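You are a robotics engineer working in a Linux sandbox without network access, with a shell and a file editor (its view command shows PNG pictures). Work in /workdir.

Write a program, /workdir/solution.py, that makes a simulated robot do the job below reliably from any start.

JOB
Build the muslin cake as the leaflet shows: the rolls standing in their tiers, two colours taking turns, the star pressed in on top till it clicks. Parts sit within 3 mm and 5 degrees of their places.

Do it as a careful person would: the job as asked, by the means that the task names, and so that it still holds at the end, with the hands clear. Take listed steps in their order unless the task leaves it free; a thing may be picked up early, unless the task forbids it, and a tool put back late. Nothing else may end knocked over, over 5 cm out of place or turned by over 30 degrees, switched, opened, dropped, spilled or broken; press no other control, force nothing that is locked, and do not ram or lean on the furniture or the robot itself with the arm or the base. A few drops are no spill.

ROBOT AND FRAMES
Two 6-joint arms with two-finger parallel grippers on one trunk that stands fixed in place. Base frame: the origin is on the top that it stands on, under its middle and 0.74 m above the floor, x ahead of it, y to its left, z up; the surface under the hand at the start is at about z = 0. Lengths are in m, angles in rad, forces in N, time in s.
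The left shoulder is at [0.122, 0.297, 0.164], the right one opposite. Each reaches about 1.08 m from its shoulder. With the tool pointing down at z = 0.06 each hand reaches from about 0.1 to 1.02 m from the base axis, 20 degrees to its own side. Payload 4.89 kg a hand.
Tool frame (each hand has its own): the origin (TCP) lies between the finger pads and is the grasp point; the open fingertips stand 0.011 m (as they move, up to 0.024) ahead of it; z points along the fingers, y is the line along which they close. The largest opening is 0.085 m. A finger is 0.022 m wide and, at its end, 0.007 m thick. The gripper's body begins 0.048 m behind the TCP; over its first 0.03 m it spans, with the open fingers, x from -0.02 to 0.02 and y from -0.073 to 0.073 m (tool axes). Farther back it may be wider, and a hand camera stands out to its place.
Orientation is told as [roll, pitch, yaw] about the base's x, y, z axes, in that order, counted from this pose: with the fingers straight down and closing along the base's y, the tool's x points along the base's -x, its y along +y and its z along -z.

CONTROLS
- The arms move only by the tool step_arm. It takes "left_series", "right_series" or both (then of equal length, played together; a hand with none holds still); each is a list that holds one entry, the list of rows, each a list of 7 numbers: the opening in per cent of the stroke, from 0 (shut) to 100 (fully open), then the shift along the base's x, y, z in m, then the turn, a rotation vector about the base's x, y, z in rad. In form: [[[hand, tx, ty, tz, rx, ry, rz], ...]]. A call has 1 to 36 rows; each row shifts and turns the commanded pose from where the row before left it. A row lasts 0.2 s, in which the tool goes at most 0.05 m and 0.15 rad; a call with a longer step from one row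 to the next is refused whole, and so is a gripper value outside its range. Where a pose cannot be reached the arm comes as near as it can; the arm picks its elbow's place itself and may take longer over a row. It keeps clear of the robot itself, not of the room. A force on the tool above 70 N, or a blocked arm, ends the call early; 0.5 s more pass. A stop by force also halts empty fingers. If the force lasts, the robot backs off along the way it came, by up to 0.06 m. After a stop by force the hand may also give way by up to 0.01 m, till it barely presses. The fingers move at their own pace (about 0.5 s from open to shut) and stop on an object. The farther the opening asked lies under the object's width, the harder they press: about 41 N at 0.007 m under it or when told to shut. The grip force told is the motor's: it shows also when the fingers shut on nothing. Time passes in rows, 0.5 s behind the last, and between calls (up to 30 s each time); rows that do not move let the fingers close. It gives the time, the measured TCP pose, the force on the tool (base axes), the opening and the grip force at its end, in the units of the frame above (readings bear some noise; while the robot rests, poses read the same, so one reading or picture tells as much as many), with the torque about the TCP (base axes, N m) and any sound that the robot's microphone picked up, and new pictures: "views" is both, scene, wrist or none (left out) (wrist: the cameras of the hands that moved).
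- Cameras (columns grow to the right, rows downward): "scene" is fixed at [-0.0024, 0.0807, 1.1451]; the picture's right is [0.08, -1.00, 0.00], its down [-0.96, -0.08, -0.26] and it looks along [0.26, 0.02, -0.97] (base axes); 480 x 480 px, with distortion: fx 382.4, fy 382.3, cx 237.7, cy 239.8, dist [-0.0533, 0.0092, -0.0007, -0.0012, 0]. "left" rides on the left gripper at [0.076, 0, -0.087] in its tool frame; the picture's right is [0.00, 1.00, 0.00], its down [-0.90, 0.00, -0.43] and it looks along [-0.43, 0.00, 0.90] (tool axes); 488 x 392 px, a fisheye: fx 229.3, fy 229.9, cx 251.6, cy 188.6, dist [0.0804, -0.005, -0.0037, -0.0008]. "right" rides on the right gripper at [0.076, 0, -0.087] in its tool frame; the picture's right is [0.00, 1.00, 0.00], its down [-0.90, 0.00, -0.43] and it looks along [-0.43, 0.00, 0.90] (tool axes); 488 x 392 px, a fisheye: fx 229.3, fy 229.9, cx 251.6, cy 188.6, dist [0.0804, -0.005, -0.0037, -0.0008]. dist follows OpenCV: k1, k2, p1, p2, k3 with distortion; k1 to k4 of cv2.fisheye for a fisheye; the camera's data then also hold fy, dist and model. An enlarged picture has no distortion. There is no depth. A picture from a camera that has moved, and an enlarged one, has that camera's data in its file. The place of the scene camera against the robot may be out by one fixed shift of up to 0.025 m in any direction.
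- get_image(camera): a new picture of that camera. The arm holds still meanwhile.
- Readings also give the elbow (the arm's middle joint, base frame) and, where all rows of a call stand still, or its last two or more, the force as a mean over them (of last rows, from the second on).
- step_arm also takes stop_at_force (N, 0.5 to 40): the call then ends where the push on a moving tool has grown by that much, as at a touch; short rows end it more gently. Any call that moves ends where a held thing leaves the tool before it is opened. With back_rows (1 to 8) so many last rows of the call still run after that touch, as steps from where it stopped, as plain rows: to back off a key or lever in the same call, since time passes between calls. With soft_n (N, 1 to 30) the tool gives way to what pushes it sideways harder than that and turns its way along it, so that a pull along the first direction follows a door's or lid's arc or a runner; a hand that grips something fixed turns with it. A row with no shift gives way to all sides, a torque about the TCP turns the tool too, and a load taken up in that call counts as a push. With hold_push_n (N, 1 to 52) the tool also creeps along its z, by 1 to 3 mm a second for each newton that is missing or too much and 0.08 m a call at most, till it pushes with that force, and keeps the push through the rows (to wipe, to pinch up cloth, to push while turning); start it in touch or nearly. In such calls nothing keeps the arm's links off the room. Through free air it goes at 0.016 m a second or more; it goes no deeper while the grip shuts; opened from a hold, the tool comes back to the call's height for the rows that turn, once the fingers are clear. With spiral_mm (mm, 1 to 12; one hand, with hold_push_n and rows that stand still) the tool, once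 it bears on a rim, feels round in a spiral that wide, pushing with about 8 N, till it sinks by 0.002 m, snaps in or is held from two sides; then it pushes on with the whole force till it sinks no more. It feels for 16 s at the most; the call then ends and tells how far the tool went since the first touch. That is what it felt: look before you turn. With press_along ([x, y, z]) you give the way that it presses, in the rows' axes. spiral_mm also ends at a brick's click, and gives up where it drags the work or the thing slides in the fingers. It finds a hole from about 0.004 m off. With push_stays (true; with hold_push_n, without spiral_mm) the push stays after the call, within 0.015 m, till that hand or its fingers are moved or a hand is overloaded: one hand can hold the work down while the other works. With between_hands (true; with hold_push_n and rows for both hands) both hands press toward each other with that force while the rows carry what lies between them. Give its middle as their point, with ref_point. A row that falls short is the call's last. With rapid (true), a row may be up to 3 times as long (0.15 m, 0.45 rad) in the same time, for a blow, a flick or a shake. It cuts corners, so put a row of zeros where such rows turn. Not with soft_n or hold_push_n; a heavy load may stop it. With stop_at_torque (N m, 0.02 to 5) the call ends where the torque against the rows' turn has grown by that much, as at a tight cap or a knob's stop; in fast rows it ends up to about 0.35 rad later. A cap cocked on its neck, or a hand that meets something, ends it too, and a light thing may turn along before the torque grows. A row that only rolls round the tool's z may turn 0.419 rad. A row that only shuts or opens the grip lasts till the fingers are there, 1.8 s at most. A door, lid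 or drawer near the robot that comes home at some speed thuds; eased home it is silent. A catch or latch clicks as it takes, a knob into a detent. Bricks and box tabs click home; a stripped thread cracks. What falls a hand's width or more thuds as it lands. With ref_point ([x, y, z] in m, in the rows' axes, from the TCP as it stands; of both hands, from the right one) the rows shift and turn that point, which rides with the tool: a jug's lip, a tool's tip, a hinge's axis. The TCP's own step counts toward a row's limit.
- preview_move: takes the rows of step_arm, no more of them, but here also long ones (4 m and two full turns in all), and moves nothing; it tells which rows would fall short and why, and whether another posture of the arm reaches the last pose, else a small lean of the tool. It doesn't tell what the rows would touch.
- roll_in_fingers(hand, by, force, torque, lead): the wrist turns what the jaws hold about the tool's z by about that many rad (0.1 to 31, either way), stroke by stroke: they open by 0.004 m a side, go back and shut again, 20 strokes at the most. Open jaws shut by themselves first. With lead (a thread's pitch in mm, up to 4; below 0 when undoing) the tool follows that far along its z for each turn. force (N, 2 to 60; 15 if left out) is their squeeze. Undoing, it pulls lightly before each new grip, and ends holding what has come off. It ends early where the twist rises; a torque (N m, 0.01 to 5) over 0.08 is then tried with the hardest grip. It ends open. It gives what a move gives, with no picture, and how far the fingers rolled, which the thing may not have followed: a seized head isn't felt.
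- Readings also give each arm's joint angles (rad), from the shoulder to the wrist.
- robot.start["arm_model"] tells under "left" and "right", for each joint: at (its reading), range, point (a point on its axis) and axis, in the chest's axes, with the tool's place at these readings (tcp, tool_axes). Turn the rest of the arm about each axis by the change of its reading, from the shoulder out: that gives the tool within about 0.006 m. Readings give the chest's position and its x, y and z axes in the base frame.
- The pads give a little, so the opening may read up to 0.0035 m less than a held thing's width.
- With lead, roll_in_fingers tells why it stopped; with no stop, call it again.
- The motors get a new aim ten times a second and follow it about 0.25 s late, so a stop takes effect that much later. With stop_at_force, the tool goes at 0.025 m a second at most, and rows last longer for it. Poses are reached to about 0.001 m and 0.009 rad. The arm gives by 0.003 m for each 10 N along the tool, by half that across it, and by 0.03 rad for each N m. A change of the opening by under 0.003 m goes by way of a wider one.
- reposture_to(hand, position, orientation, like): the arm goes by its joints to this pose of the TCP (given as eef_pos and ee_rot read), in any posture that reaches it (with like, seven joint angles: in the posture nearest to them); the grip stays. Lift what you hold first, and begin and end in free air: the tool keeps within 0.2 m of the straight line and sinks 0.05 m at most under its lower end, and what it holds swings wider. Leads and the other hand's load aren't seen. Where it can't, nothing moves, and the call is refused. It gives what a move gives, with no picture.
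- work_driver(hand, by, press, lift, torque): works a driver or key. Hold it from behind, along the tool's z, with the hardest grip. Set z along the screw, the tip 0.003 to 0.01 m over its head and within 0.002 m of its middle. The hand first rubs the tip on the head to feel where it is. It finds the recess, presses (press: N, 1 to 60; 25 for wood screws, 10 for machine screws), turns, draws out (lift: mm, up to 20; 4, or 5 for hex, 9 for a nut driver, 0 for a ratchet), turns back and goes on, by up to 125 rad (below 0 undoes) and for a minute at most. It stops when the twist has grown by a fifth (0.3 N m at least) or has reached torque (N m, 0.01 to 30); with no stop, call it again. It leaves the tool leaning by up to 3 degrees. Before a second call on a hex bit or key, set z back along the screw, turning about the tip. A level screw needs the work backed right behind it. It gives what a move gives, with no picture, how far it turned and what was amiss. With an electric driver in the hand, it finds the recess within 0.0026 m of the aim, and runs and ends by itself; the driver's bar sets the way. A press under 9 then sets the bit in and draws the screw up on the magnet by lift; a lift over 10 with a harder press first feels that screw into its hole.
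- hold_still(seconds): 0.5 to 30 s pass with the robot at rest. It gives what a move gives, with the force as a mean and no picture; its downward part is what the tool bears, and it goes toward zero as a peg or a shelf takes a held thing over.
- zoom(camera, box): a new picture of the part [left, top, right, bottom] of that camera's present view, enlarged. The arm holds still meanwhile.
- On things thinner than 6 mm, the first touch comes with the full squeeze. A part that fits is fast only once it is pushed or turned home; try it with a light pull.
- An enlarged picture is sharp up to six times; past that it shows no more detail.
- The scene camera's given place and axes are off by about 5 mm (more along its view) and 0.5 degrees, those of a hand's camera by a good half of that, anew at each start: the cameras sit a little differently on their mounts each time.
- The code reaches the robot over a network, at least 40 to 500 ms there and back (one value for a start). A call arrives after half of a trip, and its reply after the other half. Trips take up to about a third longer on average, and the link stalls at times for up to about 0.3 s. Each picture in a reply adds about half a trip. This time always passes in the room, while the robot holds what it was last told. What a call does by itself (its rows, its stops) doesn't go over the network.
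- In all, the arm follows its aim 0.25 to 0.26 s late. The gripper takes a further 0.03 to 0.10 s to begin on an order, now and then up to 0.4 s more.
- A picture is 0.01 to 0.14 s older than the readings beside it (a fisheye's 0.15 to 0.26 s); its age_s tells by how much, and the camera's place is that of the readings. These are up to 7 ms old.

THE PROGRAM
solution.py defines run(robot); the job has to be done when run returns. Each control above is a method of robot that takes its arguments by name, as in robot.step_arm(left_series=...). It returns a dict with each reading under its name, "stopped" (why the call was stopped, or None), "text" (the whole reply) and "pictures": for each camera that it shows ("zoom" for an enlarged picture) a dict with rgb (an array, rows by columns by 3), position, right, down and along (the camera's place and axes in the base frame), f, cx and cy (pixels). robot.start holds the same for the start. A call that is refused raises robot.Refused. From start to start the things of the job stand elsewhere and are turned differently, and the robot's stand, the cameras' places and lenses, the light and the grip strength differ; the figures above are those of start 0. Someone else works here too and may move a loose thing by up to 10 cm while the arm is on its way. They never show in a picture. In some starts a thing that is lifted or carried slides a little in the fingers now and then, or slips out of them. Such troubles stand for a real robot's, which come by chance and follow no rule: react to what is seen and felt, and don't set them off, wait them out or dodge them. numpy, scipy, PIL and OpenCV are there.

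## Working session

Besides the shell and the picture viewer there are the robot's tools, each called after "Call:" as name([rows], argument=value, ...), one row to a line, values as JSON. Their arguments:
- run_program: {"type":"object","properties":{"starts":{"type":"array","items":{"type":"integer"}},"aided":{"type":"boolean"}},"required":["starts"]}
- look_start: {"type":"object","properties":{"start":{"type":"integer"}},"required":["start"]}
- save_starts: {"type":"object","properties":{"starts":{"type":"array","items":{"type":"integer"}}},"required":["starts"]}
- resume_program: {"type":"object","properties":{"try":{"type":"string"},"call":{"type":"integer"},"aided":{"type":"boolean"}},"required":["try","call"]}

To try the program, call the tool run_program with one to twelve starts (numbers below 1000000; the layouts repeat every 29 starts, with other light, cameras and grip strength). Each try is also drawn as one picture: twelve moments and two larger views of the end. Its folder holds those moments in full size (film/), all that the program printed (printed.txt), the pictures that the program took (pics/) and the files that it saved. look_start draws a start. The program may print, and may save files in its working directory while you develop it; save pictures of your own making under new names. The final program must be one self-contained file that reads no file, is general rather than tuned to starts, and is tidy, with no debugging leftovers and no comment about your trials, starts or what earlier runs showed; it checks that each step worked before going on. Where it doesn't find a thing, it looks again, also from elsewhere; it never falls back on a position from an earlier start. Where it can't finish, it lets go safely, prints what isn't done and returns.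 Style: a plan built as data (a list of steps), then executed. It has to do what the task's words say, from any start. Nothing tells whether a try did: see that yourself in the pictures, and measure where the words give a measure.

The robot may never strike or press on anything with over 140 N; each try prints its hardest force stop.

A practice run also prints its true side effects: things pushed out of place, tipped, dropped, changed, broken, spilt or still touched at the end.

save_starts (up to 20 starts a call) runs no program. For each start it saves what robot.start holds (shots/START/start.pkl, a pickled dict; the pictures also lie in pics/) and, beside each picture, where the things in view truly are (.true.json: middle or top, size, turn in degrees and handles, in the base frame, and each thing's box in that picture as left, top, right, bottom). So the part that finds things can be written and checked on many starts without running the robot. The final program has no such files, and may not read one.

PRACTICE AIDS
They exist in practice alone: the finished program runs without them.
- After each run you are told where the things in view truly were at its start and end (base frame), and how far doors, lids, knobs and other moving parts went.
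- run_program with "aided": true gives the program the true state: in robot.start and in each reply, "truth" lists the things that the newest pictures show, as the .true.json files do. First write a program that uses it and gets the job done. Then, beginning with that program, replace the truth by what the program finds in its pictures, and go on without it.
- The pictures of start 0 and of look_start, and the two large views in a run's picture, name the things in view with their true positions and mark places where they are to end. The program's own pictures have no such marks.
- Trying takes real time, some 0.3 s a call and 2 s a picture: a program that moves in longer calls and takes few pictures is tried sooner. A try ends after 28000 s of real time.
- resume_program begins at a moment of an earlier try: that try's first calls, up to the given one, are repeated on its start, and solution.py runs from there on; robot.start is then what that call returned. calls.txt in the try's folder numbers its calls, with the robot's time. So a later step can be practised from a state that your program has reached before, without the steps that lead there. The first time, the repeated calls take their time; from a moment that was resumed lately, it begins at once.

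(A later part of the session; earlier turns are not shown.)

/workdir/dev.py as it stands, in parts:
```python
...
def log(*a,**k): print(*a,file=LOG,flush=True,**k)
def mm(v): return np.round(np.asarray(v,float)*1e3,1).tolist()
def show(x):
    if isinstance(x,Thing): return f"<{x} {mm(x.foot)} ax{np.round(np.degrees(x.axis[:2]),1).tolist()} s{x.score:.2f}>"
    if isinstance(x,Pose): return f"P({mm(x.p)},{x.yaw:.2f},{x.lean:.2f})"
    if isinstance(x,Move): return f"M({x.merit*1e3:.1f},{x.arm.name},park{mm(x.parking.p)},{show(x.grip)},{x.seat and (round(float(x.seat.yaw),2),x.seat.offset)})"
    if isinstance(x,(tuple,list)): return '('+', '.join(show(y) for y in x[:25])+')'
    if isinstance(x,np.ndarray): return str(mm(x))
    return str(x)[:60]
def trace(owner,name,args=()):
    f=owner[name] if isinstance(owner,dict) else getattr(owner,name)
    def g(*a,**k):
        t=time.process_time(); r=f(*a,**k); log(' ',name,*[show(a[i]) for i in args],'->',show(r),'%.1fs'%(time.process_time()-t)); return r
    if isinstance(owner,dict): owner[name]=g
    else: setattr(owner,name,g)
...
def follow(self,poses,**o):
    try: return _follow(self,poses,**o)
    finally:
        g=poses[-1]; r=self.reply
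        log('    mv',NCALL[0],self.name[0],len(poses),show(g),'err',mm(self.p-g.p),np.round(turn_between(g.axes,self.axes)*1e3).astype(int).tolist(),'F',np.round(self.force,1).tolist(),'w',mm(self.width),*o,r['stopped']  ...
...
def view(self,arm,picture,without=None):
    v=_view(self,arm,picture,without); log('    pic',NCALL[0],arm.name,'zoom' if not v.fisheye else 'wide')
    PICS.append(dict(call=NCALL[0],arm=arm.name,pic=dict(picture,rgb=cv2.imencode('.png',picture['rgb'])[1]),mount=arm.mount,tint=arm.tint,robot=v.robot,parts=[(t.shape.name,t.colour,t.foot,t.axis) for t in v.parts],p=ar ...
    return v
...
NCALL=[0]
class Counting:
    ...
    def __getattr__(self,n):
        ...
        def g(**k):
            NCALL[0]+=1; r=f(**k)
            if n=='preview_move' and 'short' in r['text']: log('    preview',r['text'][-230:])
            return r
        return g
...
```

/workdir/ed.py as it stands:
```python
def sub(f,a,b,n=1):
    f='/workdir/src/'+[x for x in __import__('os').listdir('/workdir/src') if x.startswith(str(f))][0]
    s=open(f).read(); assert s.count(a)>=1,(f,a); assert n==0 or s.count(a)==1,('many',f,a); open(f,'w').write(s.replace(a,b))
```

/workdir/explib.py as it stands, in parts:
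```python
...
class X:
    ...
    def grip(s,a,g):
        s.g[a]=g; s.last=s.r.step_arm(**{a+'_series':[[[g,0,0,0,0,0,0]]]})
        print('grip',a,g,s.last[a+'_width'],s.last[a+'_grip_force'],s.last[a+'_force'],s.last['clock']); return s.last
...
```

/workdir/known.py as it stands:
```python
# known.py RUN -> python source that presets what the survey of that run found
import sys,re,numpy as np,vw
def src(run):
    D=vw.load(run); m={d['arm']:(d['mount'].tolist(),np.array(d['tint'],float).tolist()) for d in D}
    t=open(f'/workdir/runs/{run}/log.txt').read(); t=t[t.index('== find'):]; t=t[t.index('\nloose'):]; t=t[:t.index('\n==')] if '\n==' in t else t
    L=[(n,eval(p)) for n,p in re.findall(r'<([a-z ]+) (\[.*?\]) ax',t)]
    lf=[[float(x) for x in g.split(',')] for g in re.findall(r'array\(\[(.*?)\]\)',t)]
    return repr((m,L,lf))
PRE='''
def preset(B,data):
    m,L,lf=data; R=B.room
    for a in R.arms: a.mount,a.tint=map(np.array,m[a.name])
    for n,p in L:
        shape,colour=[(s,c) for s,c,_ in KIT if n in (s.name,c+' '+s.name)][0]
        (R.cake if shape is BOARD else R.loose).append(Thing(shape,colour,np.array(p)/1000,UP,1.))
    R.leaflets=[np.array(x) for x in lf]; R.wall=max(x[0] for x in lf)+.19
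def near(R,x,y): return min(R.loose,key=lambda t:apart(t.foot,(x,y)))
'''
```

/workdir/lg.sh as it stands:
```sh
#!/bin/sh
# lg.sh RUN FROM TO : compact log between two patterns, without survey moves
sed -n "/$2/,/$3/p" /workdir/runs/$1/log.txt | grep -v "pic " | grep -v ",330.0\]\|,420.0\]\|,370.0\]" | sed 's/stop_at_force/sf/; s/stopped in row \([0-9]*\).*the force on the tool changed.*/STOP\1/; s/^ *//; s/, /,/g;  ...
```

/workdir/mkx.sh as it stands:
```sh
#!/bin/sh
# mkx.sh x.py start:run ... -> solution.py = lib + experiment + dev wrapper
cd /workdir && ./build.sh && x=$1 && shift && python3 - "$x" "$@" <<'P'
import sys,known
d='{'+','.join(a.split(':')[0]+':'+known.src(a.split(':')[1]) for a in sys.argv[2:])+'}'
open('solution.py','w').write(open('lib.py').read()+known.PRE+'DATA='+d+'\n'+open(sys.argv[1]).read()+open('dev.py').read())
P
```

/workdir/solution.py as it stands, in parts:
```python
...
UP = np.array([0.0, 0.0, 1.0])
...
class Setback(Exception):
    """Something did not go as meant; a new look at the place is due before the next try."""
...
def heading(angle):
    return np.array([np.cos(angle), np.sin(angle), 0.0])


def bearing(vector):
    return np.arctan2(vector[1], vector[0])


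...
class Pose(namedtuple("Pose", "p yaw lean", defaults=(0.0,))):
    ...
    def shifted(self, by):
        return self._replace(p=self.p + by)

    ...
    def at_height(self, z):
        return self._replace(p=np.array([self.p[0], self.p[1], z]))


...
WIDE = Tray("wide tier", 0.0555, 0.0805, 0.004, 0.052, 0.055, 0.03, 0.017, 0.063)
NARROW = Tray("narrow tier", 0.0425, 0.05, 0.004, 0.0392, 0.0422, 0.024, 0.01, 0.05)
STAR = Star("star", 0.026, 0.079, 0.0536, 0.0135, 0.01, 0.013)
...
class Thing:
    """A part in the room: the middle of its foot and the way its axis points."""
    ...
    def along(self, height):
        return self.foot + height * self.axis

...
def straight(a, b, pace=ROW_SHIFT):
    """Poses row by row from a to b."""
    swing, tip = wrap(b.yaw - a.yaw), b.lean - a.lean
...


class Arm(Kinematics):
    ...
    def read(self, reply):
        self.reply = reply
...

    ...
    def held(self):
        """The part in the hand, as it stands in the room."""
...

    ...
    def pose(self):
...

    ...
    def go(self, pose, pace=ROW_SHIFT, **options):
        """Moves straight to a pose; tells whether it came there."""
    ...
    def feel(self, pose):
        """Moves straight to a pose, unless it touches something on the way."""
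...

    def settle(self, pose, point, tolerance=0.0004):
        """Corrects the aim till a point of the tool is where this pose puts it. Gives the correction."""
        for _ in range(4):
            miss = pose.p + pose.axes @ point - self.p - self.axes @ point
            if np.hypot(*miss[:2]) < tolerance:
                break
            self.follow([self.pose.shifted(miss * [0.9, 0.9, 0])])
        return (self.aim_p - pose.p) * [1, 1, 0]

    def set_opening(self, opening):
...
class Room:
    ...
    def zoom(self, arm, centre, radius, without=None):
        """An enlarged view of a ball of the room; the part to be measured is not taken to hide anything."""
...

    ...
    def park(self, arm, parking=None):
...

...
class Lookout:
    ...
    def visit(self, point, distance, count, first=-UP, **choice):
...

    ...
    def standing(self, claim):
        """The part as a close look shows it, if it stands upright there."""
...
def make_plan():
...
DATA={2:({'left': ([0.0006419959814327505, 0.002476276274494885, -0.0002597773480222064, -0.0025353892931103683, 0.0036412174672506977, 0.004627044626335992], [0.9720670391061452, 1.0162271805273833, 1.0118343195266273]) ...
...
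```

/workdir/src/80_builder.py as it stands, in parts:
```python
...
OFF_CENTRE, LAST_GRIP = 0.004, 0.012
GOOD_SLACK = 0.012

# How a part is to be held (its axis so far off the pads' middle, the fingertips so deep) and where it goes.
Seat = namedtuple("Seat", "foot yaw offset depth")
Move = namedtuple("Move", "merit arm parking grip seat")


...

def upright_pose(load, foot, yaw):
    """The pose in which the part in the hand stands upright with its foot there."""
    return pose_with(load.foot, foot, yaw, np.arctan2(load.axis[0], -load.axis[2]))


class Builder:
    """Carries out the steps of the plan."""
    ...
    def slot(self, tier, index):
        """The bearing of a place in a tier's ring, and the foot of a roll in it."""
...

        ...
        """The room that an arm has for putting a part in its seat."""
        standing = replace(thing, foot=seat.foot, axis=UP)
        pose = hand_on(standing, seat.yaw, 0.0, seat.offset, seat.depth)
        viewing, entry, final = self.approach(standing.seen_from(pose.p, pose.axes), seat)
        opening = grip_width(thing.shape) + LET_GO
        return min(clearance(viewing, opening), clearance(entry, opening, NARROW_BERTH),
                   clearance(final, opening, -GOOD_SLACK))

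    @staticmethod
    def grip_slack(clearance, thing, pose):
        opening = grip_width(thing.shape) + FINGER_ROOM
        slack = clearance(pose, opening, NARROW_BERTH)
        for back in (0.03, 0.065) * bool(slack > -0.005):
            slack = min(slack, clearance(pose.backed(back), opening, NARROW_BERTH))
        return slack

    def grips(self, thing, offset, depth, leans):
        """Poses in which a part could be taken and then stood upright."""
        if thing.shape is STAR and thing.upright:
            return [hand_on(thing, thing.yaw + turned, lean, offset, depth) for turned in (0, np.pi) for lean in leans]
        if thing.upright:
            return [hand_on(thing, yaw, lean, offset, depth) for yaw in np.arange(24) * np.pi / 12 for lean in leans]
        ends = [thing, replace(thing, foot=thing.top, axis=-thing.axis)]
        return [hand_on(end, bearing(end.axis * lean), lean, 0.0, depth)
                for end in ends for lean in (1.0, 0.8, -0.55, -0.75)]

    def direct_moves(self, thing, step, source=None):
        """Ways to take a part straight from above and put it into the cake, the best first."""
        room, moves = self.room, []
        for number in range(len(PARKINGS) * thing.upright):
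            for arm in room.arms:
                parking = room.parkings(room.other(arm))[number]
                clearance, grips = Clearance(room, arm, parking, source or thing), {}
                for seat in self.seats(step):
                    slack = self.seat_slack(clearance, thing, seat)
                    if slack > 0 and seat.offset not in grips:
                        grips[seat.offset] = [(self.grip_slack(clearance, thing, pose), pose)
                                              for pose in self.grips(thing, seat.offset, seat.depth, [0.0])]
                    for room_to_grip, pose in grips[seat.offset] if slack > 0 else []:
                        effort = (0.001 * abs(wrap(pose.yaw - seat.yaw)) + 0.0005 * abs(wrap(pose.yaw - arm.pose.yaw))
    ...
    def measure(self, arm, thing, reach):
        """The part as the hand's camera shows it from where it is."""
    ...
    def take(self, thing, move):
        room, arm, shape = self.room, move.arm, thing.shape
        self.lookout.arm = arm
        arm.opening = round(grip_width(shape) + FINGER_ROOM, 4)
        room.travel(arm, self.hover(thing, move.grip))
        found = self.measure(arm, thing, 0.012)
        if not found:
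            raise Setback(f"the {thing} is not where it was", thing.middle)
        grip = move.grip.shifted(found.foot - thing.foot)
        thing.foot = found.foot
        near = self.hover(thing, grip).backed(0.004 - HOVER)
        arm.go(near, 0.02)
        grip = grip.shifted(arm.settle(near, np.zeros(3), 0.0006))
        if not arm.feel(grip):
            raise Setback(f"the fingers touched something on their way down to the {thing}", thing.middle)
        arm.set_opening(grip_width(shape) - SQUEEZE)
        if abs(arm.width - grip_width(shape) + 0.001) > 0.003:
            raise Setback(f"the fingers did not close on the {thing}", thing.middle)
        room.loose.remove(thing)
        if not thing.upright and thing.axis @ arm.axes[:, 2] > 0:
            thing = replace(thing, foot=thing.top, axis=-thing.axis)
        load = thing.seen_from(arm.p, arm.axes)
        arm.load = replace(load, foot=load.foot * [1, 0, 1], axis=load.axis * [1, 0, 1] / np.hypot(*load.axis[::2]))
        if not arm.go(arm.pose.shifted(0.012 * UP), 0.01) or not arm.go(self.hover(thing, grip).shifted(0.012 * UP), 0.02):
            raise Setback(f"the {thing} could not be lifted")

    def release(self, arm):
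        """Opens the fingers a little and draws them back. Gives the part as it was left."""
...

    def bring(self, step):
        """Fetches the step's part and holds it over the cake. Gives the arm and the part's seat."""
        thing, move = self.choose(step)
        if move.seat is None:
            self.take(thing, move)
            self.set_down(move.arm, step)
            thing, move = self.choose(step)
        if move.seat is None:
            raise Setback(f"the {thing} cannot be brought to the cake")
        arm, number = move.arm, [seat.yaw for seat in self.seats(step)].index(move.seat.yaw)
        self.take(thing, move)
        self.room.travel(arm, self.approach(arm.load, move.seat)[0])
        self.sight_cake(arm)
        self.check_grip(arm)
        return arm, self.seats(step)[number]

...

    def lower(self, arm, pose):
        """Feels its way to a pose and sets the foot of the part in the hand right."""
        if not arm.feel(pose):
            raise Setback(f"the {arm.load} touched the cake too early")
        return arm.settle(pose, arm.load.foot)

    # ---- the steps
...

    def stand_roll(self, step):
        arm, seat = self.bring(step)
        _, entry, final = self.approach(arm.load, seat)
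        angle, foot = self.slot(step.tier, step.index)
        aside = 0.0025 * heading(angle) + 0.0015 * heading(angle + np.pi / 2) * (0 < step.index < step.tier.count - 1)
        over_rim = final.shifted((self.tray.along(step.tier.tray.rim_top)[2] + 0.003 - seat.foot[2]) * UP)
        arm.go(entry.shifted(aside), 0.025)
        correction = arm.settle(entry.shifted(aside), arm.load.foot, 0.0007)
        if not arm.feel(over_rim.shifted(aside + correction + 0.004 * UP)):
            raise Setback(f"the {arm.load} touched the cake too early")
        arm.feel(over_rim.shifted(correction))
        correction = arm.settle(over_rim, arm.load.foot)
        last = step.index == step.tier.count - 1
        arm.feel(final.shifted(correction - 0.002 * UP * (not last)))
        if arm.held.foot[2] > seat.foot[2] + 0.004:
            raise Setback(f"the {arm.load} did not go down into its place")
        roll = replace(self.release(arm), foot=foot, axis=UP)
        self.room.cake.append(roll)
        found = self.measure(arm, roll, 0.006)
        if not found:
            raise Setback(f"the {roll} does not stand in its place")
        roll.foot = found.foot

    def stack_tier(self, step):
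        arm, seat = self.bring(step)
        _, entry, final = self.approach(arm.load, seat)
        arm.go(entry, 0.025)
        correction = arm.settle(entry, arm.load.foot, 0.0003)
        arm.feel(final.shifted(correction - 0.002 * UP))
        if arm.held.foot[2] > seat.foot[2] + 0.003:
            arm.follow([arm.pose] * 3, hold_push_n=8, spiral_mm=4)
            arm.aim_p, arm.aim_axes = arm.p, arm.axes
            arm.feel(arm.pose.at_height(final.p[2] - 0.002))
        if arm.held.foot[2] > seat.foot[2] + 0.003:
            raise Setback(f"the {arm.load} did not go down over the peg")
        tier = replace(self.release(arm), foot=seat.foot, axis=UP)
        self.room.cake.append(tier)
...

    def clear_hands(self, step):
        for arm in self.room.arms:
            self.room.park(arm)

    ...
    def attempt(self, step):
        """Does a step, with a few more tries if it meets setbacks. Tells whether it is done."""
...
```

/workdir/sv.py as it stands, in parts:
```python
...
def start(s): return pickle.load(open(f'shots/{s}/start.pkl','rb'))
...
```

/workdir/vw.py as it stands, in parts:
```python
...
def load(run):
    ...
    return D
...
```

```bash
cd /workdir
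python3 - <<'E'
from ed import sub
# ---- arm
sub(50,'''    def settle(self, pose, point, tolerance=0.0004):
        """Corrects the aim till a point of the tool is where this pose puts it. Gives the correction."""
        for _ in range(4):
            miss = pose.p + pose.axes @ point - self.p - self.axes @ point
            if np.hypot(*miss[:2]) < tolerance:
                break
            self.follow([self.pose.shifted(miss * [0.9, 0.9, 0])])
        return (self.aim_p - pose.p) * [1, 1, 0]
''','''    def slide(self, by):
        """Moves by so much, giving way to what guides the tool aside, unless it lands on something."""
        self.follow(straight(self.pose, self.pose.shifted(by), 0.003), stop_at_force=5, soft_n=1.5)
        self.aim_p, self.aim_axes = self.p, self.axes

    def settle(self, pose, point, tolerance):
        """Corrects the aim till a point of the tool is over where this pose puts it."""
        for share in (0.9, 0.7, 0.5, 0.5):
            miss = (pose.p + pose.axes @ point - self.p - self.axes @ point) * [1, 1, 0]
            if np.linalg.norm(miss) < tolerance:
                break
            self.follow([self.pose.shifted(share * miss)])
''')
sub(80,'''        grip = grip.shifted(arm.settle(near, np.zeros(3), 0.0006))
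        if not arm.feel(grip):''','''        arm.settle(near, np.zeros(3), 0.0008)
        if not arm.feel(arm.pose.shifted(grip.p - near.p)):''')
sub(80,'''    def lower(self, arm, pose):
        """Feels its way to a pose and sets the foot of the part in the hand right."""
        if not arm.feel(pose):
            raise Setback(f"the {arm.load} touched the cake too early")
        return arm.settle(pose, arm.load.foot)
''','''    @staticmethod
    def lower(arm, seat, edge, goal, shifts, tolerance):
        """Lowers the part in the hand past an edge down to a goal, both told as heights over its seat.
        Where it lands on the edge, it is lifted and tried a little to the side."""
        final = upright_pose(arm.load, seat.foot, seat.yaw)

        def height():
            return arm.held.foot[2] - seat.foot[2]

        for shift in shifts:
            above = final.shifted(shift + (edge + 0.003) * UP)
            if height() < edge + 0.001:
                arm.go(arm.pose.at_height(above.p[2]), 0.005)
            arm.go(above, 0.02)
            arm.settle(above, arm.load.foot, tolerance)
            for _ in range(3):
                before = height()
                arm.slide((goal - before) * UP)
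                if height() < max(goal, 0.0) + 0.003:
                    return
                if height() > min(before, edge) - 0.002:
                    break
        raise Setback(f"the {arm.load} did not go down into its place")
''')
s=open('src/80_builder.py').read()
a=s.index('    def stand_roll'); b=s.index('    def clear_hands')
s=s[:a]+'''    def stand_roll(self, step):
        arm, seat = self.bring(step)
        tray, last = step.tier.tray, step.index == step.tier.count - 1
        angle, foot = self.slot(step.tier, step.index)
        out, onward = heading(angle), heading(angle + np.pi / 2)
        tops, rim = (self.tray.along(z)[2] - seat.foot[2] for z in (tray.post_top + 0.003, tray.rim_top))
        aside = 0.0015 * onward * (step.index > 0 and not last)
        self.lower(arm, seat, tops, rim + 0.005, [aside + (a * out + b * onward) / 1000 for a, b in PAST_POST], 0.001)
        self.lower(arm, seat, rim, -0.002 * (not last), [a * out / 1000 for a in PAST_RIM], 0.0006)
        roll = replace(self.release(arm), foot=foot, axis=UP)
        self.room.cake.append(roll)
        found = self.measure(arm, roll, 0.006)
        if not found:
            raise Setback(f"the {roll} does not stand in its place")
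        roll.foot = found.foot

    def stack_tier(self, step):
        arm, seat = self.bring(step)
        below = self.tray.shape
        self.lower(arm, seat, below.height - below.post_top, -0.002, search_pattern(0.0015), 0.0005)
        tier = replace(self.release(arm), foot=seat.foot, axis=UP)
        self.room.cake.append(tier)
        if not self.measure(arm, tier, 0.004):
            raise Setback(f"the {tier} does not sit on the post")

    def press_star(self, step):
        arm, seat = self.bring(step)
        self.lower(arm, seat, STAR.peg, STAR.peg - 0.006, search_pattern(0.001), 0.0005)
        for force in (8, 14, 20, 28, 36):
            arm.go(arm.pose.shifted(-0.012 * UP), 0.001, stop_at_force=force)
            if "click" in arm.reply.get("heard", ""):
                break
        star = replace(self.release(arm), foot=seat.foot, axis=UP, yaw=seat.yaw)
        self.room.cake.append(star)

'''+s[b:]
s=s.replace('''GOOD_SLACK = 0.012
''','''GOOD_SLACK = 0.012

# Shifts in mm, outward and along the ring, with which a roll is tried past the post and then past the rim.
PAST_POST = [(2.5, 0), (4, 1.5), (4, -1.5), (5.5, 0), (5.5, 3), (5.5, -3)]
PAST_RIM = [-0.6, -1.4, -0.6, -2.2, -3.0]
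''')
s=s.replace('''def upright_pose(''','''def search_pattern(step):
    """Shifts that cover the plane round a point, the smallest first."""
    shifts = [step * (a * heading(0) + b * heading(np.pi / 3)) for a in range(-3, 4) for b in range(-3, 4)]
    return sorted(shifts, key=np.linalg.norm)[:31]


def upright_pose(''')
s=s.replace('''    def bring(self, step):''','''    def bring(self, step):''')
open('src/80_builder.py','w').write(s)

s=open('known.py').read()
s=s.replace("    t=open(f'/workdir/runs/{run}/log.txt').read(); t=","""    t=open(f'/workdir/runs/{run}/log.txt').read()
    for n,g in zip(('left','right'),[g for g,e in re.findall(r'fit_mount.*-> \\((\\[.*?\\]), ([0-9.inf]+)',t) if float(e)<.8]): m[n]=((np.array(eval(g))/1e3).tolist(),m[n][1])
    t=""")
open('known.py','w').write(s)

s=open('dev.py').read()
s=s.replace("show(r),'%.1fs'%(time.process_time()-t)); return r","show(r),'%.1fs'%(time.process_time()-t),true(r or a[1]) if args else ''); return r")
s=s.replace("def trace(","""TRUTH=[[],None]
def true(t):
    if not isinstance(t,Thing) or not TRUTH[0]: return ''
    x=min(TRUTH[0],key=lambda x:np.linalg.norm(x['centre']-t.middle)+5*abs(x['size'][2]-t.shape.height)*0)
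    d=t.middle-x['centre']; A=TRUTH[1]
    return f"T{mm(d)} cam{mm([d@heading(A),d@heading(A+np.pi/2)])} tilt {x['tilt']} yaw {x['yaw']}"+(f" {x['name']} {x['size']}" if t.shape is STAR or np.linalg.norm(d)>.01 else '')
def trace(""")
s=s.replace("            NCALL[0]+=1; r=f(**k)\n","            NCALL[0]+=1; r=f(**k)\n            if r.get('truth') is not None and r.get('pictures'): TRUTH[:]=[r['truth'] if isinstance(r['truth'],list) else r['truth']['things'],bearing(list(r['pictures'].values())[0]['along'])]\n")
s=s.replace("arm.load.foot,arm.load.axis)))","arm.load.foot,arm.load.axis),truth=TRUTH[0]))")
open('dev.py','w').write(s)
E
cat > x2.py <<'E'
def run(robot):
    B=Builder(robot); x=robot.start['left_joint angles'][0]
    n={182:2,407:12,600:4}[min((182,407,600),key=lambda k:abs(k/1000-x))]
    preset(B,DATA[n]); R=B.room; plan=make_plan()
    if n==2: R.loose.append(Thing(STAR,'gold',np.array([.195,.397,0]),UP))
    for a in R.arms: R.park(a)
    steps=plan[2:] if n!=4 else [s for s in plan if s.shape in (WIDE,NARROW,STAR)]
    for s in steps:
        if s.shape is STAR:
            star=[t for t in R.loose if t.shape is STAR][0]; f=B.lookout.standing(star); star.foot,star.yaw=f.foot,f.yaw
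        if not B.attempt(s): return
    seat=R.cake[-1]
    for a in B.lookout.visit(seat.foot+.04*UP,.2,2,heading(0),leans=(-.6,)): R.zoom(a,seat.foot+.03*UP,.06)
E
./mkx.sh x2.py 2:012_start2 4:012_start4 12:012_start12 && python3 -c "
import solution as s; print(s.DATA[4][0], len(s.DATA[12][1]))"; rm -f log.txt
```

```text
{'left': ([-0.002, 0.0, 0.0018, -0.0081, -0.0022, 0.0004], [1.0377358490566038, 1.0284191829484903, 0.9319148936170213]), 'right': ([0.0003, -0.0018, 0.0003, -0.0062, -0.0003, -0.0012], [1.0520833333333333, 1.0151515151515151, 0.9307692307692308])} 20
```

Call:
run_program(starts=[4,12,2], aided=true)

```text
start 4: the program ran to its end; ended at 153 s after 84 calls; force stops 0; side effects: none; picture: runs/014_start4/film.png
truly, at the start (base frame, m): cake board middle [0.284, -0.05, 0.059], turned -88.0 degrees; rolled muslin middle [0.089, 0.095, 0.038], turned -152.0 degrees; rolled muslin middle [0.305, 0.229, 0.038], turned 171.0 degrees; rolled muslin middle [0.52, 0.311, 0.038], turned 127.0 degrees; rolled muslin middle [0.031, 0.177, 0.038], turned 41.0 degrees; rolled muslin middle [0.236, 0.402, 0.038], turned -87.0 degrees; rolled muslin middle [0.283, 0.141, 0.038], turned 3.0 degrees; wide cake tier middle [0.42, 0.158, 0.04], turned -91.0 degrees; rolled face cloth middle [0.41, -0.358, 0.029], turned 26.0 degrees; rolled face cloth middle [0.038, -0.227, 0.029], turned 173.0 degrees; rolled face cloth middle [0.114, -0.116, 0.029], turned -43.0 degrees; rolled face cloth middle [0.48, -0.434, 0.029], turned 19.0 degrees; rolled face cloth middle [0.2, -0.26, 0.029], turned -72.0 degrees; rolled face cloth middle [0.328, -0.475, 0.029], turned 85.0 degrees; narrow cake tier middle [0.415, -0.239, 0.025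], turned 1.0 degrees; rolled sock middle [0.318, -0.26, 0.022], turned 22.0 degrees
truly, at the end (base frame, m): cake board middle [0.285, -0.051, 0.059], turned -88.0 degrees; rolled muslin middle [0.089, 0.095, 0.038], turned -152.0 degrees; rolled muslin middle [0.305, 0.229, 0.038], turned 171.0 degrees; rolled muslin middle [0.52, 0.311, 0.038], turned 127.0 degrees; rolled muslin middle [0.031, 0.177, 0.038], turned 41.0 degrees; rolled muslin middle [0.236, 0.402, 0.038], turned -87.0 degrees; rolled muslin middle [0.283, 0.141, 0.038], turned 3.0 degrees; wide cake tier middle [0.285, -0.05, 0.141], turned -91.0 degrees; rolled face cloth middle [0.41, -0.358, 0.029], turned 26.0 degrees; rolled face cloth middle [0.038, -0.227, 0.029], turned 173.0 degrees; rolled face cloth middle [0.114, -0.116, 0.029], turned -43.0 degrees; rolled face cloth middle [0.48, -0.434, 0.029], turned 19.0 degrees; rolled face cloth middle [0.2, -0.26, 0.029], turned -72.0 degrees; rolled face cloth middle [0.328, -0.475, 0.029], turned 85.0 degrees; narrow cake tier middle [0.285, -0.051, 0.189], turned 1.0 degrees; rolled sock middle [0.318, -0.26, 0.022], turned 22.0 degrees

start 12: the program ran to its end; ended at 1772 s after 1090 calls; force stops 0; side effects: none; picture: runs/014_start12/film.png
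truly, at the start (base frame, m): cake board middle [0.422, -0.067, 0.059], turned 96.0 degrees; rolled muslin middle [0.293, 0.405, 0.038], turned 40.0 degrees; rolled muslin middle [0.088, 0.191, 0.038], turned 110.0 degrees; rolled muslin middle [0.253, 0.296, 0.038], turned 81.0 degrees; rolled muslin middle [0.358, 0.1, 0.038], turned -102.0 degrees; rolled muslin middle [0.173, -0.041, 0.038], turned 150.0 degrees; rolled muslin middle [0.396, 0.448, 0.038], turned 155.0 degrees; wide cake tier middle [0.588, 0.292, 0.04], turned -61.0 degrees; rolled face cloth middle [0.221, -0.358, 0.029], turned -98.0 degrees; rolled face cloth middle [0.383, -0.384, 0.029], turned 110.0 degrees; rolled face cloth middle [0.364, -0.445, 0.029], turned -86.0 degrees; rolled face cloth middle [0.409, -0.506, 0.029], turned 91.0 degrees; rolled face cloth middle [0.251, -0.093, 0.029], turned -46.0 degrees; rolled face cloth middle [0.355, -0.217, 0.029], turned 19.0 degrees; narrow cake tier middle [0.45, -0.262, 0.025], turned 15.0 degrees; rolled sock middle [0.315, -0.364, 0.022], turned -86.0 degrees
truly, at the end (base frame, m): cake board middle [0.424, -0.068, 0.059], turned 96.0 degrees; rolled muslin middle [0.4, -0.108, 0.062], turned 51.0 degrees; rolled muslin middle [0.447, -0.028, 0.062], turned 107.0 degrees; rolled muslin middle [0.402, -0.029, 0.062], turned 92.0 degrees; rolled muslin middle [0.446, -0.107, 0.062], turned -103.0 degrees; rolled muslin middle [0.47, -0.066, 0.062], turned 151.0 degrees; rolled muslin middle [0.377, -0.068, 0.062], turned 136.0 degrees; wide cake tier middle [0.424, -0.068, 0.141], turned -61.0 degrees; rolled face cloth middle [0.409, -0.037, 0.134], turned 19.0 degrees; rolled face cloth middle [0.389, -0.068, 0.134], turned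 106.0 degrees; rolled face cloth middle [0.406, -0.097, 0.134], turned -90.0 degrees; rolled face cloth middle [0.442, -0.098, 0.134], turned 108.0 degrees; rolled face cloth middle [0.459, -0.065, 0.134], turned -47.0 degrees; rolled face cloth middle [0.441, -0.037, 0.134], turned 17.0 degrees; narrow cake tier middle [0.424, -0.067, 0.189], turned 14.0 degrees; rolled sock middle [0.432, -0.044, 0.19], turned -78.0 degrees
stand muslin 2 (white) in the board: the white muslin did not go down into its place
stand muslin 6 (white) in the board: no white muslin is in sight and reach
stand muslin 6 (white) in the board: no white muslin is in sight and reach

start 2: the program ran to its end; ended at 883 s after 474 calls; force stops 0; side effects: none; picture: runs/014_start2/film.png
truly, at the start (base frame, m): cake board middle [0.32, -0.03, 0.059], turned -90.0 degrees; rolled muslin middle [0.293, 0.356, 0.038], turned -51.0 degrees; rolled muslin middle [0.076, 0.154, 0.038], turned -71.0 degrees; rolled muslin middle [0.34, 0.26, 0.038], turned -80.0 degrees; rolled muslin middle [0.221, 0.118, 0.038], turned -35.0 degrees; rolled muslin middle [0.256, 0.247, 0.038], turned -116.0 degrees; rolled muslin middle [0.479, -0.029, 0.038], turned 157.0 degrees; wide cake tier middle [0.443, 0.202, 0.04], turned -88.0 degrees; rolled face cloth middle [0.169, -0.048, 0.029], turned 15.0 degrees; rolled face cloth middle [0.25, -0.268, 0.029], turned 155.0 degrees; rolled face cloth middle [0.115, -0.183, 0.029], turned -43.0 degrees; rolled face cloth middle [0.31, -0.189, 0.029], turned -23.0 degrees; rolled face cloth middle [0.431, -0.242, 0.029], turned -57.0 degrees; rolled face cloth middle [0.379, -0.161, 0.029], turned -86.0 degrees; narrow cake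 tier middle [0.531, -0.354, 0.025], turned 4.0 degrees; rolled sock middle [0.313, -0.349, 0.022], turned 12.0 degrees
truly, at the end (base frame, m): cake board middle [0.32, -0.03, 0.059], turned -90.0 degrees; rolled muslin middle [0.297, -0.07, 0.062], turned -39.0 degrees; rolled muslin middle [0.297, 0.009, 0.062], turned -83.0 degrees; rolled muslin middle [0.275, -0.03, 0.062], turned -39.0 degrees; rolled muslin middle [0.367, -0.029, 0.062], turned -118.0 degrees; rolled muslin middle [0.342, 0.011, 0.062], turned 155.0 degrees; wide cake tier middle [0.32, -0.029, 0.141], turned -88.0 degrees; rolled face cloth middle [0.356, -0.028, 0.134], turned 14.0 degrees; rolled face cloth middle [0.338, -0.059, 0.134], turned 154.0 degrees; rolled face cloth middle [0.303, -0.06, 0.134], turned -32.0 degrees; rolled face cloth middle [0.286, -0.028, 0.134], turned -27.0 degrees; rolled face cloth middle [0.303, 0.0, 0.134], turned -60.0 degrees; rolled face cloth middle [0.337, 0.002, 0.134], turned -87.0 degrees; narrow cake tier middle [0.32, -0.029, 0.189], turned 4.0 degrees; rolled sock middle [0.3, -0.043, 0.19], turned 14.0 degrees; rolled sock middle [0.3, -0.014, 0.19], turned 3.0 degrees
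Traceback (most recent call last):
  File "solution.py", line 1766, in run
    try: _run(Counting(robot))
         ~~~~^^^^^^^^^^^^^^^^^
  File "solution.py", line 1695, in run
    star=[t for t in R.loose if t.shape is STAR][0]; f=B.lookout.standing(star); star.foot,star.yaw=f.foot,f.yaw
                                                                                                    ^^^^^^
AttributeError: 'NoneType' object has no attribute 'foot'
```

```bash
cd /workdir && ./lg.sh 014_start4 "== press" "end cpu" 220; ./lg.sh 014_start4 "== put the wide" "== press" 200 | grep "fit_\|soft\|=="
```

```text
== press the star in clock 89.2 12.8 cpu 5 wall 61
choose -> (<star [158.1,127.4,0.3] s1.00>,M(11.0,left,park[181.6,-843.5,420.0],P([158.1,127.4,65.5],4.36,0.00),(-1.57,0.0))) 0.1s 
mv 54 l 14 P([158.1,127.4,133.5],4.36,0.00) err [-0.1,0.1,-0.7] [1,2,-1] F [1.0,0.5,0.7] w 23.5   
fit_star <star [158.1,127.4,0.3] s1.00> -> <star [157.5,126.8,-3.2] s0.94> 0.7s T[68.5,31.8,-1.7] cam[-53.4,53.4] tilt 0 yaw -152.0 rolled muslin [0.044,0.044,0.075]
mv 56 l 3 P([158.1,127.4,107.5],-1.92,0.00) err [-0.6,0.0,-1.3] [1,2,-1] F [0.1,-1.0,0.0] w 23.5   
mv 57 l 10 P([158.1,127.4,65.5],-1.92,0.00) err [-0.2,-0.1,-1.5] [1,2,-1] F [0.6,0.0,0.2] w 23.5 sf   
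mv 58 l 1 P([158.1,127.4,65.5],-1.92,0.00) err [-0.3,-0.1,-1.6] [1,2,-1] F [0.1,-0.7,-0.5] w 9.9   
mv 59 l 3 P([158.1,127.4,77.5],-1.92,0.00) err [-0.5,0.1,-1.5] [1,2,-1] F [-0.5,0.0,-0.5] w 9.9   
mv 60 l 6 P([158.1,127.4,145.5],-1.92,0.00) err [-0.8,0.5,-1.3] [1,2,-1] F [0.1,0.0,0.4] w 9.9   
mv 62 l 15 P([284.4,-129.3,312.6],-1.57,-0.00) err [0.1,-0.3,-1.4] [0,0,-2] F [-0.1,0.2,-0.6] w 9.9   
fit_tray <narrow tier [284.4,-49.3,163.0] s0.94> -> <narrow tier [284.3,-49.6,163.0] s0.96> 0.5s T[0.3,0.4,-1.0] cam[-0.4,0.3] tilt 0 yaw 1.0
mv 65 l 6 P([284.3,-49.8,279.6],-1.57,-0.00) err [0.0,-0.0,-0.6] [-2,-2,-2] F [-0.2,0.2,0.5] w 9.9   
mv 66 l 5 P([284.3,-49.8,271.1],-1.57,-0.00) err [-0.4,0.2,-0.6] [0,-2,-2] F [-0.1,-0.1,-0.4] w 9.9 sf soft_n   
mv 67 l 14 P([283.9,-49.6,258.5],-1.57,0.00) err [0.7,-0.4,5.0] [0,-2,0] F [0.3,0.1,1.3] w 9.9 sf STOP12
mv 68 l 14 P([284.6,-50.0,251.5],-1.57,0.00) err [0.1,-0.2,12.0] [0,0,0] F [0.1,-0.3,1.4] w 9.9 sf STOP8
mv 69 l 14 P([284.7,-50.2,251.5],-1.57,0.00) err [0.1,-0.2,12.1] [0,0,0] F [0.0,0.3,0.5] w 9.9 sf STOP11
mv 70 l 14 P([284.8,-50.4,251.6],-1.57,0.00) err [-0.1,0.0,12.0] [0,0,0] F [-0.3,-0.1,0.1] w 9.9 sf STOP14
mv 71 l 14 P([284.7,-50.4,251.6],-1.57,0.00) err [0.0,-0.3,11.9] [0,-2,0] F [-3.0,2.1,27.8] w 9.9 sf   
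mv 72 l 14 P([284.7,-50.4,251.6],-1.57,0.00) err [0.0,-0.9,4.5] [-14,-2,0] F [-2.4,1.6,40.0] w 9.9 sf   
mv 73 l 7 P([284.7,-50.4,251.6],-1.57,0.00) err [0.1,-0.9,-0.9] [-2,0,0] F [-1.5,-1.5,38.0] w 9.9 sf   
mv 74 l 1 P([284.7,-50.4,251.6],-1.57,0.00) err [-0.2,-0.7,-0.8] [-2,0,0] F [0.6,-0.3,0.6] w 15.2   
mv 75 l 11 P([284.7,-50.4,294.3],-1.57,0.00) err [0.2,0.8,-52.7] [10,2,0] F [-0.8,-0.4,1.7] w 15.4 sf STOP3
mv 76 l 6 P([284.7,-50.4,320.3],-1.57,0.00) err [-0.2,1.2,-0.0] [7,5,0] F [-0.3,-0.6,0.1] w 15.3   
mv 79 l 15 P([246.5,-49.6,343.9],0.00,-0.60) err [-0.4,0.6,-0.5] [-4,9,-1] F [-0.2,0.5,0.2] w 15.3   
mv 83 l 25 P([322.0,-49.6,343.9],-3.14,-0.60) err [0.1,0.9,0.0] [1,-7,0] F [-0.3,-0.3,-0.1] w 15.3   
end cpu 7 wall 109
== put the wide tier on the peg clock 7.7 12.8 cpu 0 wall 6
fit_tray <wide tier [420.0,160.0,0.0] s1.00> -> <wide tier [419.9,157.6,0.0] s0.98> 0.6s T[-0.1,-0.4,0.3] cam[-0.4,0.1] tilt 0 yaw -91.0
fit_tray <board [285.0,-47.5,0.0] s1.00> -> <board [284.6,-49.6,0.0] s1.00> 0.1s T[0.6,0.4,0.0] cam[0.4,-0.6] tilt 0 yaw -88.0
fit_tray <wide tier [284.9,33.5,153.2] ax[0.0,-0.0] s1.00> -> <wide tier [285.1,33.6,153.2] ax[-0.1,-1.0] s0.87> 0.1s T[0.1,-0.0,-0.5] cam[-0.0,-0.1] tilt 0 yaw -91.0
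mv 20 l 10 P([284.4,-49.5,160.5],1.57,0.02) err [0.0,-0.2,2.2] [-2,0,3] F [-0.5,0.2,1.0] w 34.5 sf soft_n STOP10
fit_tray <wide tier [284.6,-49.6,100.0] s0.87> -> <wide tier [284.1,-49.7,100.0] s1.00> 0.1s T[0.1,0.3,-0.7] cam[0.3,-0.1] tilt 0 yaw -91.0
== put the narrow tier on the peg clock 47.1 12.8 cpu 2 wall 29
fit_tray <narrow tier [415.0,-237.5,0.0] s1.00> -> <narrow tier [414.9,-239.3,0.0] s0.94> 0.1s T[-0.1,-0.3,0.0] cam[-0.3,0.1] tilt 0 yaw 1.0
fit_tray <wide tier [284.6,-49.6,100.0] s0.87> -> <wide tier [284.4,-49.3,100.0] s1.00> 0.1s T[0.4,0.7,-0.7] cam[0.7,-0.4] tilt 0 yaw -91.0
fit_tray <narrow tier [284.6,30.4,217.4] ax[0.1,0.0] s1.00> -> <narrow tier [284.2,32.4,216.0] ax[0.1,-1.7] s0.94> 0.1s T[0.2,0.6,-2.1] cam[0.6,-0.3] tilt 0 yaw 1.0
mv 39 l 9 P([284.8,-49.1,213.2],1.57,0.03) err [-0.4,0.2,1.4] [2,0,3] F [-0.8,0.9,2.4] w 20.4 sf soft_n   
fit_tray <narrow tier [284.4,-49.3,163.0] s0.94> -> <narrow tier [284.2,-49.6,163.0] s0.98> 0.1s T[0.2,0.4,-1.0] cam[0.4,-0.2] tilt 0 yaw 1.0
fit_star <star [157.9,127.4,0.0] s1.00> -> <star [158.1,127.4,0.3] s0.93> 1.2s T[69.1,32.4,1.8] cam[-69.1,-32.4] tilt 0 yaw -152.0 rolled muslin [0.044,0.044,0.075]
== press the star in clock 89.2 12.8 cpu 5 wall 61
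```

View /workdir/runs/014_start12/film.png

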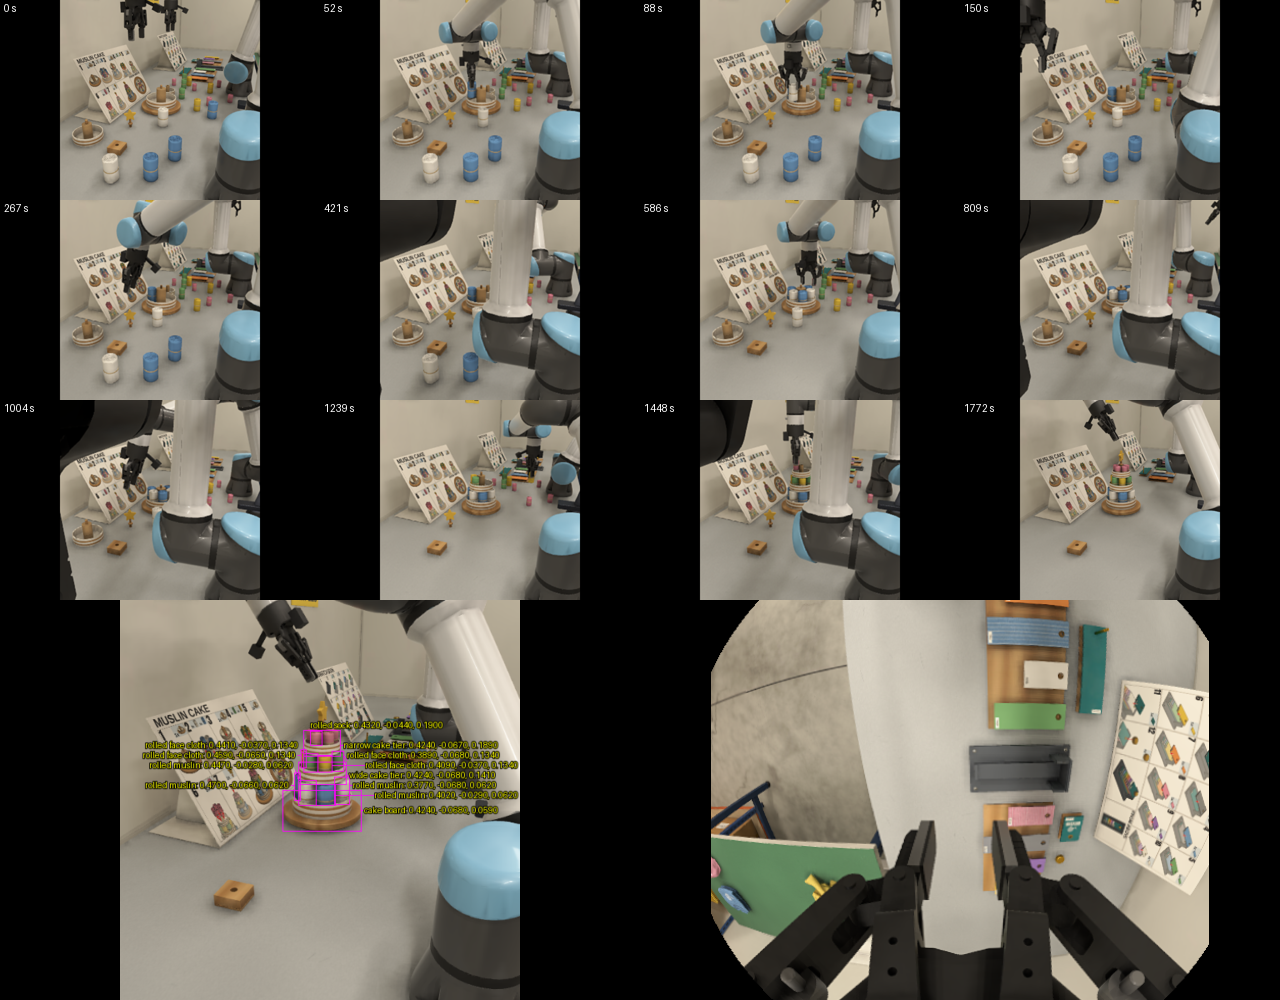

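```bash
cd /workdir && ./lg.sh 014_start12 "== press" "end cpu" 220; grep -c heard runs/014_start*/log.txt; python3 vw.py 014_start4 0.75 48 52 55 63 64 80 84; grep "pic " runs/014_start4/log.txt | tail -8 | tr '\n' ' '
```

```text
== press the star in clock 1697.2 1685.0 cpu 148 wall 1297
choose -> (<star [479.2,159.0,-0.2] s0.91>,M(10.7,left,park[181.4,-843.8,420.0],P([479.2,159.0,65.0],3.70,0.00),(-1.57,0.0))) 0.2s 
mv 1055 l 9 P([479.2,159.0,133.0],3.70,0.00) err [0.9,-0.3,-0.4] [7,6,-4] F [-0.3,0.4,0.5] w 23.5   
fit_star <star [479.2,159.0,-0.2] s0.91> -> <star [477.7,158.1,-4.0] s0.94> 0.3s T[31.7,186.1,-26.5] cam[-122.6,-143.5] tilt 0 yaw 107.0 rolled muslin [0.044,0.044,0.075]
mv 1057 l 3 P([479.2,159.0,107.0],-2.58,0.00) err [-0.4,1.5,-1.6] [7,6,-4] F [0.4,0.0,0.3] w 23.5   
mv 1058 l 1 P([479.6,157.6,107.0],-2.58,0.00) err [-0.1,1.3,-1.4] [7,6,-4] F [-0.4,0.1,0.1] w 23.5   
mv 1059 l 10 P([479.6,157.6,65.0],-2.58,0.00) err [0.1,-0.5,-1.7] [7,6,-4] F [-0.4,-0.3,0.4] w 23.5 sf   
mv 1060 l 1 P([479.6,157.6,65.0],-2.58,0.00) err [0.0,-0.5,-1.6] [5,5,-4] F [-0.7,-0.7,0.5] w 9.8   
mv 1061 l 3 P([479.6,157.6,77.0],-2.58,0.00) err [0.6,-0.0,-1.6] [7,6,-4] F [-0.2,0.0,0.2] w 9.8   
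mv 1062 l 6 P([479.2,159.0,145.0],-2.58,0.00) err [0.6,-0.6,-2.5] [7,6,-4] F [-0.9,0.6,-0.4] w 9.8   
mv 1064 l 16 P([423.9,-147.4,312.6],-1.57,-0.00) err [0.2,-0.3,-1.9] [2,5,-5] F [0.1,0.2,-0.8] w 9.8   
fit_tray <narrow tier [423.9,-67.2,163.0] s0.81> -> <narrow tier [423.5,-67.2,163.0] s0.97> 0.1s T[-0.5,-0.2,-1.0] cam[0.2,-0.5] tilt 0 yaw 15.0
mv 1067 l 6 P([423.5,-67.9,279.6],-1.57,-0.00) err [-0.2,-0.8,-1.0] [0,4,4] F [0.4,0.8,0.1] w 9.8   
mv 1068 l 1 P([423.9,-67.1,279.6],-1.57,-0.00) err [-0.2,-0.6,-0.9] [0,5,4] F [-0.4,0.4,-0.7] w 9.8   
mv 1069 l 5 P([423.9,-67.1,271.5],-1.57,-0.00) err [0.1,-0.3,-0.8] [0,5,4] F [0.0,0.9,-0.1] w 9.8 sf soft_n   
mv 1070 l 14 P([424.0,-67.4,258.7],-1.57,-0.00) err [0.1,-0.2,4.4] [0,4,0] F [-0.5,-0.8,1.4] w 9.8 sf STOP12
mv 1071 l 14 P([424.1,-67.6,251.1],-1.57,-0.00) err [-0.1,0.8,12.1] [-1,-4,0] F [-0.5,-0.8,1.0] w 9.8 sf STOP10
mv 1072 l 14 P([424.0,-66.8,251.2],-1.57,-0.00) err [-0.1,-0.4,11.9] [3,-7,0] F [0.2,-0.8,2.0] w 9.8 sf STOP12
mv 1073 l 14 P([423.9,-67.2,251.1],-1.57,0.00) err [0.1,-0.4,9.7] [-12,0,0] F [-1.0,0.1,26.1] w 9.8 sf   
mv 1074 l 12 P([423.9,-67.2,251.1],-1.57,0.00) err [0.5,-0.6,1.1] [-3,2,-1] F [-2.4,1.2,24.1] w 9.8 sf   
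mv 1075 l 14 P([423.9,-67.2,239.1],-1.57,0.00) err [0.6,-0.4,3.9] [-5,-1,-2] F [-1.9,-0.9,33.0] w 9.7 sf   
mv 1076 l 6 P([423.9,-67.2,239.1],-1.57,0.00) err [0.5,-0.8,3.8] [0,-2,-2] F [-1.9,1.2,42.2] w 9.7 sf   
mv 1077 l 6 P([423.9,-67.2,239.1],-1.57,0.00) err [0.9,-0.6,3.6] [-3,0,-2] F [-3.4,-0.8,47.6] w 9.7 sf   
mv 1078 l 1 P([424.8,-67.8,242.7],-1.57,-0.00) err [-0.4,0.3,0.2] [1,0,0] F [0.5,-0.4,-0.9] w 14.3   
mv 1079 l 11 P([424.8,-67.7,286.3],-1.57,-0.00) err [-0.3,1.6,-44.4] [10,7,0] F [0.0,0.0,1.0] w 14.3 sf STOP2
mv 1080 l 6 P([424.8,-67.6,312.3],-1.57,-0.00) err [-1.6,-0.0,0.9] [10,7,0] F [0.1,0.6,-0.3] w 14.3   
== take the hands clear clock 1749.2 1685.0 cpu 149 wall 1345
mv 1082 l 35 P([181.4,843.6,420.0],1.60,0.00) err [-1.4,1.3,0.4] [-7,-2,4] F [-0.7,0.3,-0.4] w 14.3   
loose
<board [423.5,-67.2,0.0] s1.00>
<blue muslin [469.6,-65.7,24.0] s0.77>
<white muslin [445.6,-27.8,24.0] s0.80>
<blue muslin [403.2,-30.4,24.0] s0.83>
<white muslin [378.0,-66.3,24.0] s0.86>
<blue muslin [400.4,-106.1,24.0] s0.85>
<white muslin [445.5,-105.5,24.0] s0.84>
<wide tier [423.5,-67.2,100.0] s0.94>
<yellow face cloth [458.5,-65.8,104.0] s0.80>
<green face cloth [440.6,-37.1,104.0] s0.79>
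<yellow face cloth [407.8,-37.3,104.0] s0.76>
<green face cloth [389.6,-67.1,104.0] s0.82>
<yellow face cloth [405.0,-96.1,104.0] s0.82>
<green face cloth [440.8,-97.1,104.0] s0.78>
<narrow tier [423.5,-67.2,163.0] s0.81>
<pink sock [447.7,-66.3,167.0] s0.83>
<pink sock [430.1,-43.5,167.0] s0.82>
<pink sock [403.4,-51.6,167.0] s0.86>
<pink sock [403.2,-82.2,167.0] s0.85>
<pink sock [430.6,-89.6,167.0] s0.80>
<star [423.5,-67.2,200.0] s0.91>
leaflets [array([ 0.53      ,-0.944     , 0.23258431]),array([ 0.555     ,-0.052     , 0.19103271])] 688
mv 1085 l 31 P([385.7,-67.2,343.9],0.00,-0.60) err [-2.4,-0.0,0.7] [-6,8,3] F [0.2,-0.2,0.2] w 14.3   
mv 1089 l 25 P([461.2,-67.2,343.9],-3.14,-0.60) err [-2.1,-0.1,0.0] [3,-12,3] F [0.8,0.3,0.0] w 14.3   
end cpu 150 wall 1356
runs/014_start12/log.txt:1
runs/014_start2/log.txt:0
runs/014_start4/log.txt:1
    pic 43 left zoom     pic 47 left zoom     pic 51 left zoom     pic 55 left zoom     pic 63 left zoom     pic 64 left zoom     pic 80 left zoom     pic 84 left zoom Traceback (most recent call last):
  File "/workdir/vw.py", line 9, in <module>
    im=D[int(c)]['pic']['rgb'][:,:,::-1].copy(); im=cv2.copyMakeBorder(im,0,488-im.shape[0],0,0,0); cv2.putText(im,c,(5,25),0,.8,(0,0,255),2); ims.append(im)
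       ~^^^^^^^^
KeyError: 48
```

```bash
cd /workdir && grep -n heard runs/014_start*/log.txt | cut -c1-400; python3 vw.py 014_start4 0.75 47 51 55 63 64 80 84; sed -n 60,76p runs/014_start4/calls.txt | cut -c1-200
```

```text
runs/014_start12/log.txt:905:    mv 1070 l 14 P([424.0, -67.4, 258.7],-1.57,-0.00) err [0.1, -0.2, 4.4] [0, 4, 0] F [-0.5, -0.8, 1.4] w 9.8 stop_at_force stopped in row 12 (left hand): the force on the tool changed by as much as was asked; the commanded pose now lies on the row's line, as far along as the tool got {'heard': 'snap', 'stopped in row 12 (left hand)': "the force on the tool changed by
runs/014_start4/log.txt:69:    mv 67 l 14 P([283.9, -49.6, 258.5],-1.57,0.00) err [0.7, -0.4, 5.0] [0, -2, 0] F [0.3, 0.1, 1.3] w 9.9 stop_at_force stopped in row 12 (left hand): the force on the tool changed by as much as was asked; the commanded pose now lies on the row's line, as far along as the tool got {'heard': 'snap', 'stopped in row 12 (left hand)': "the force on the tool changed by as mu
60 104.8 s step_arm
61 105.1 s preview_move
62 109.0 s step_arm
63 109.2 s zoom
64 110.1 s zoom
65 112.2 s step_arm
66 114.0 s step_arm
67 117.2 s step_arm
68 119.6 s step_arm
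69 122.5 s step_arm
70 126.4 s step_arm
71 130.0 s step_arm
72 133.5 s step_arm
73 135.8 s step_arm
74 138.2 s step_arm
75 139.5 s step_arm
76 141.5 s step_arm
```

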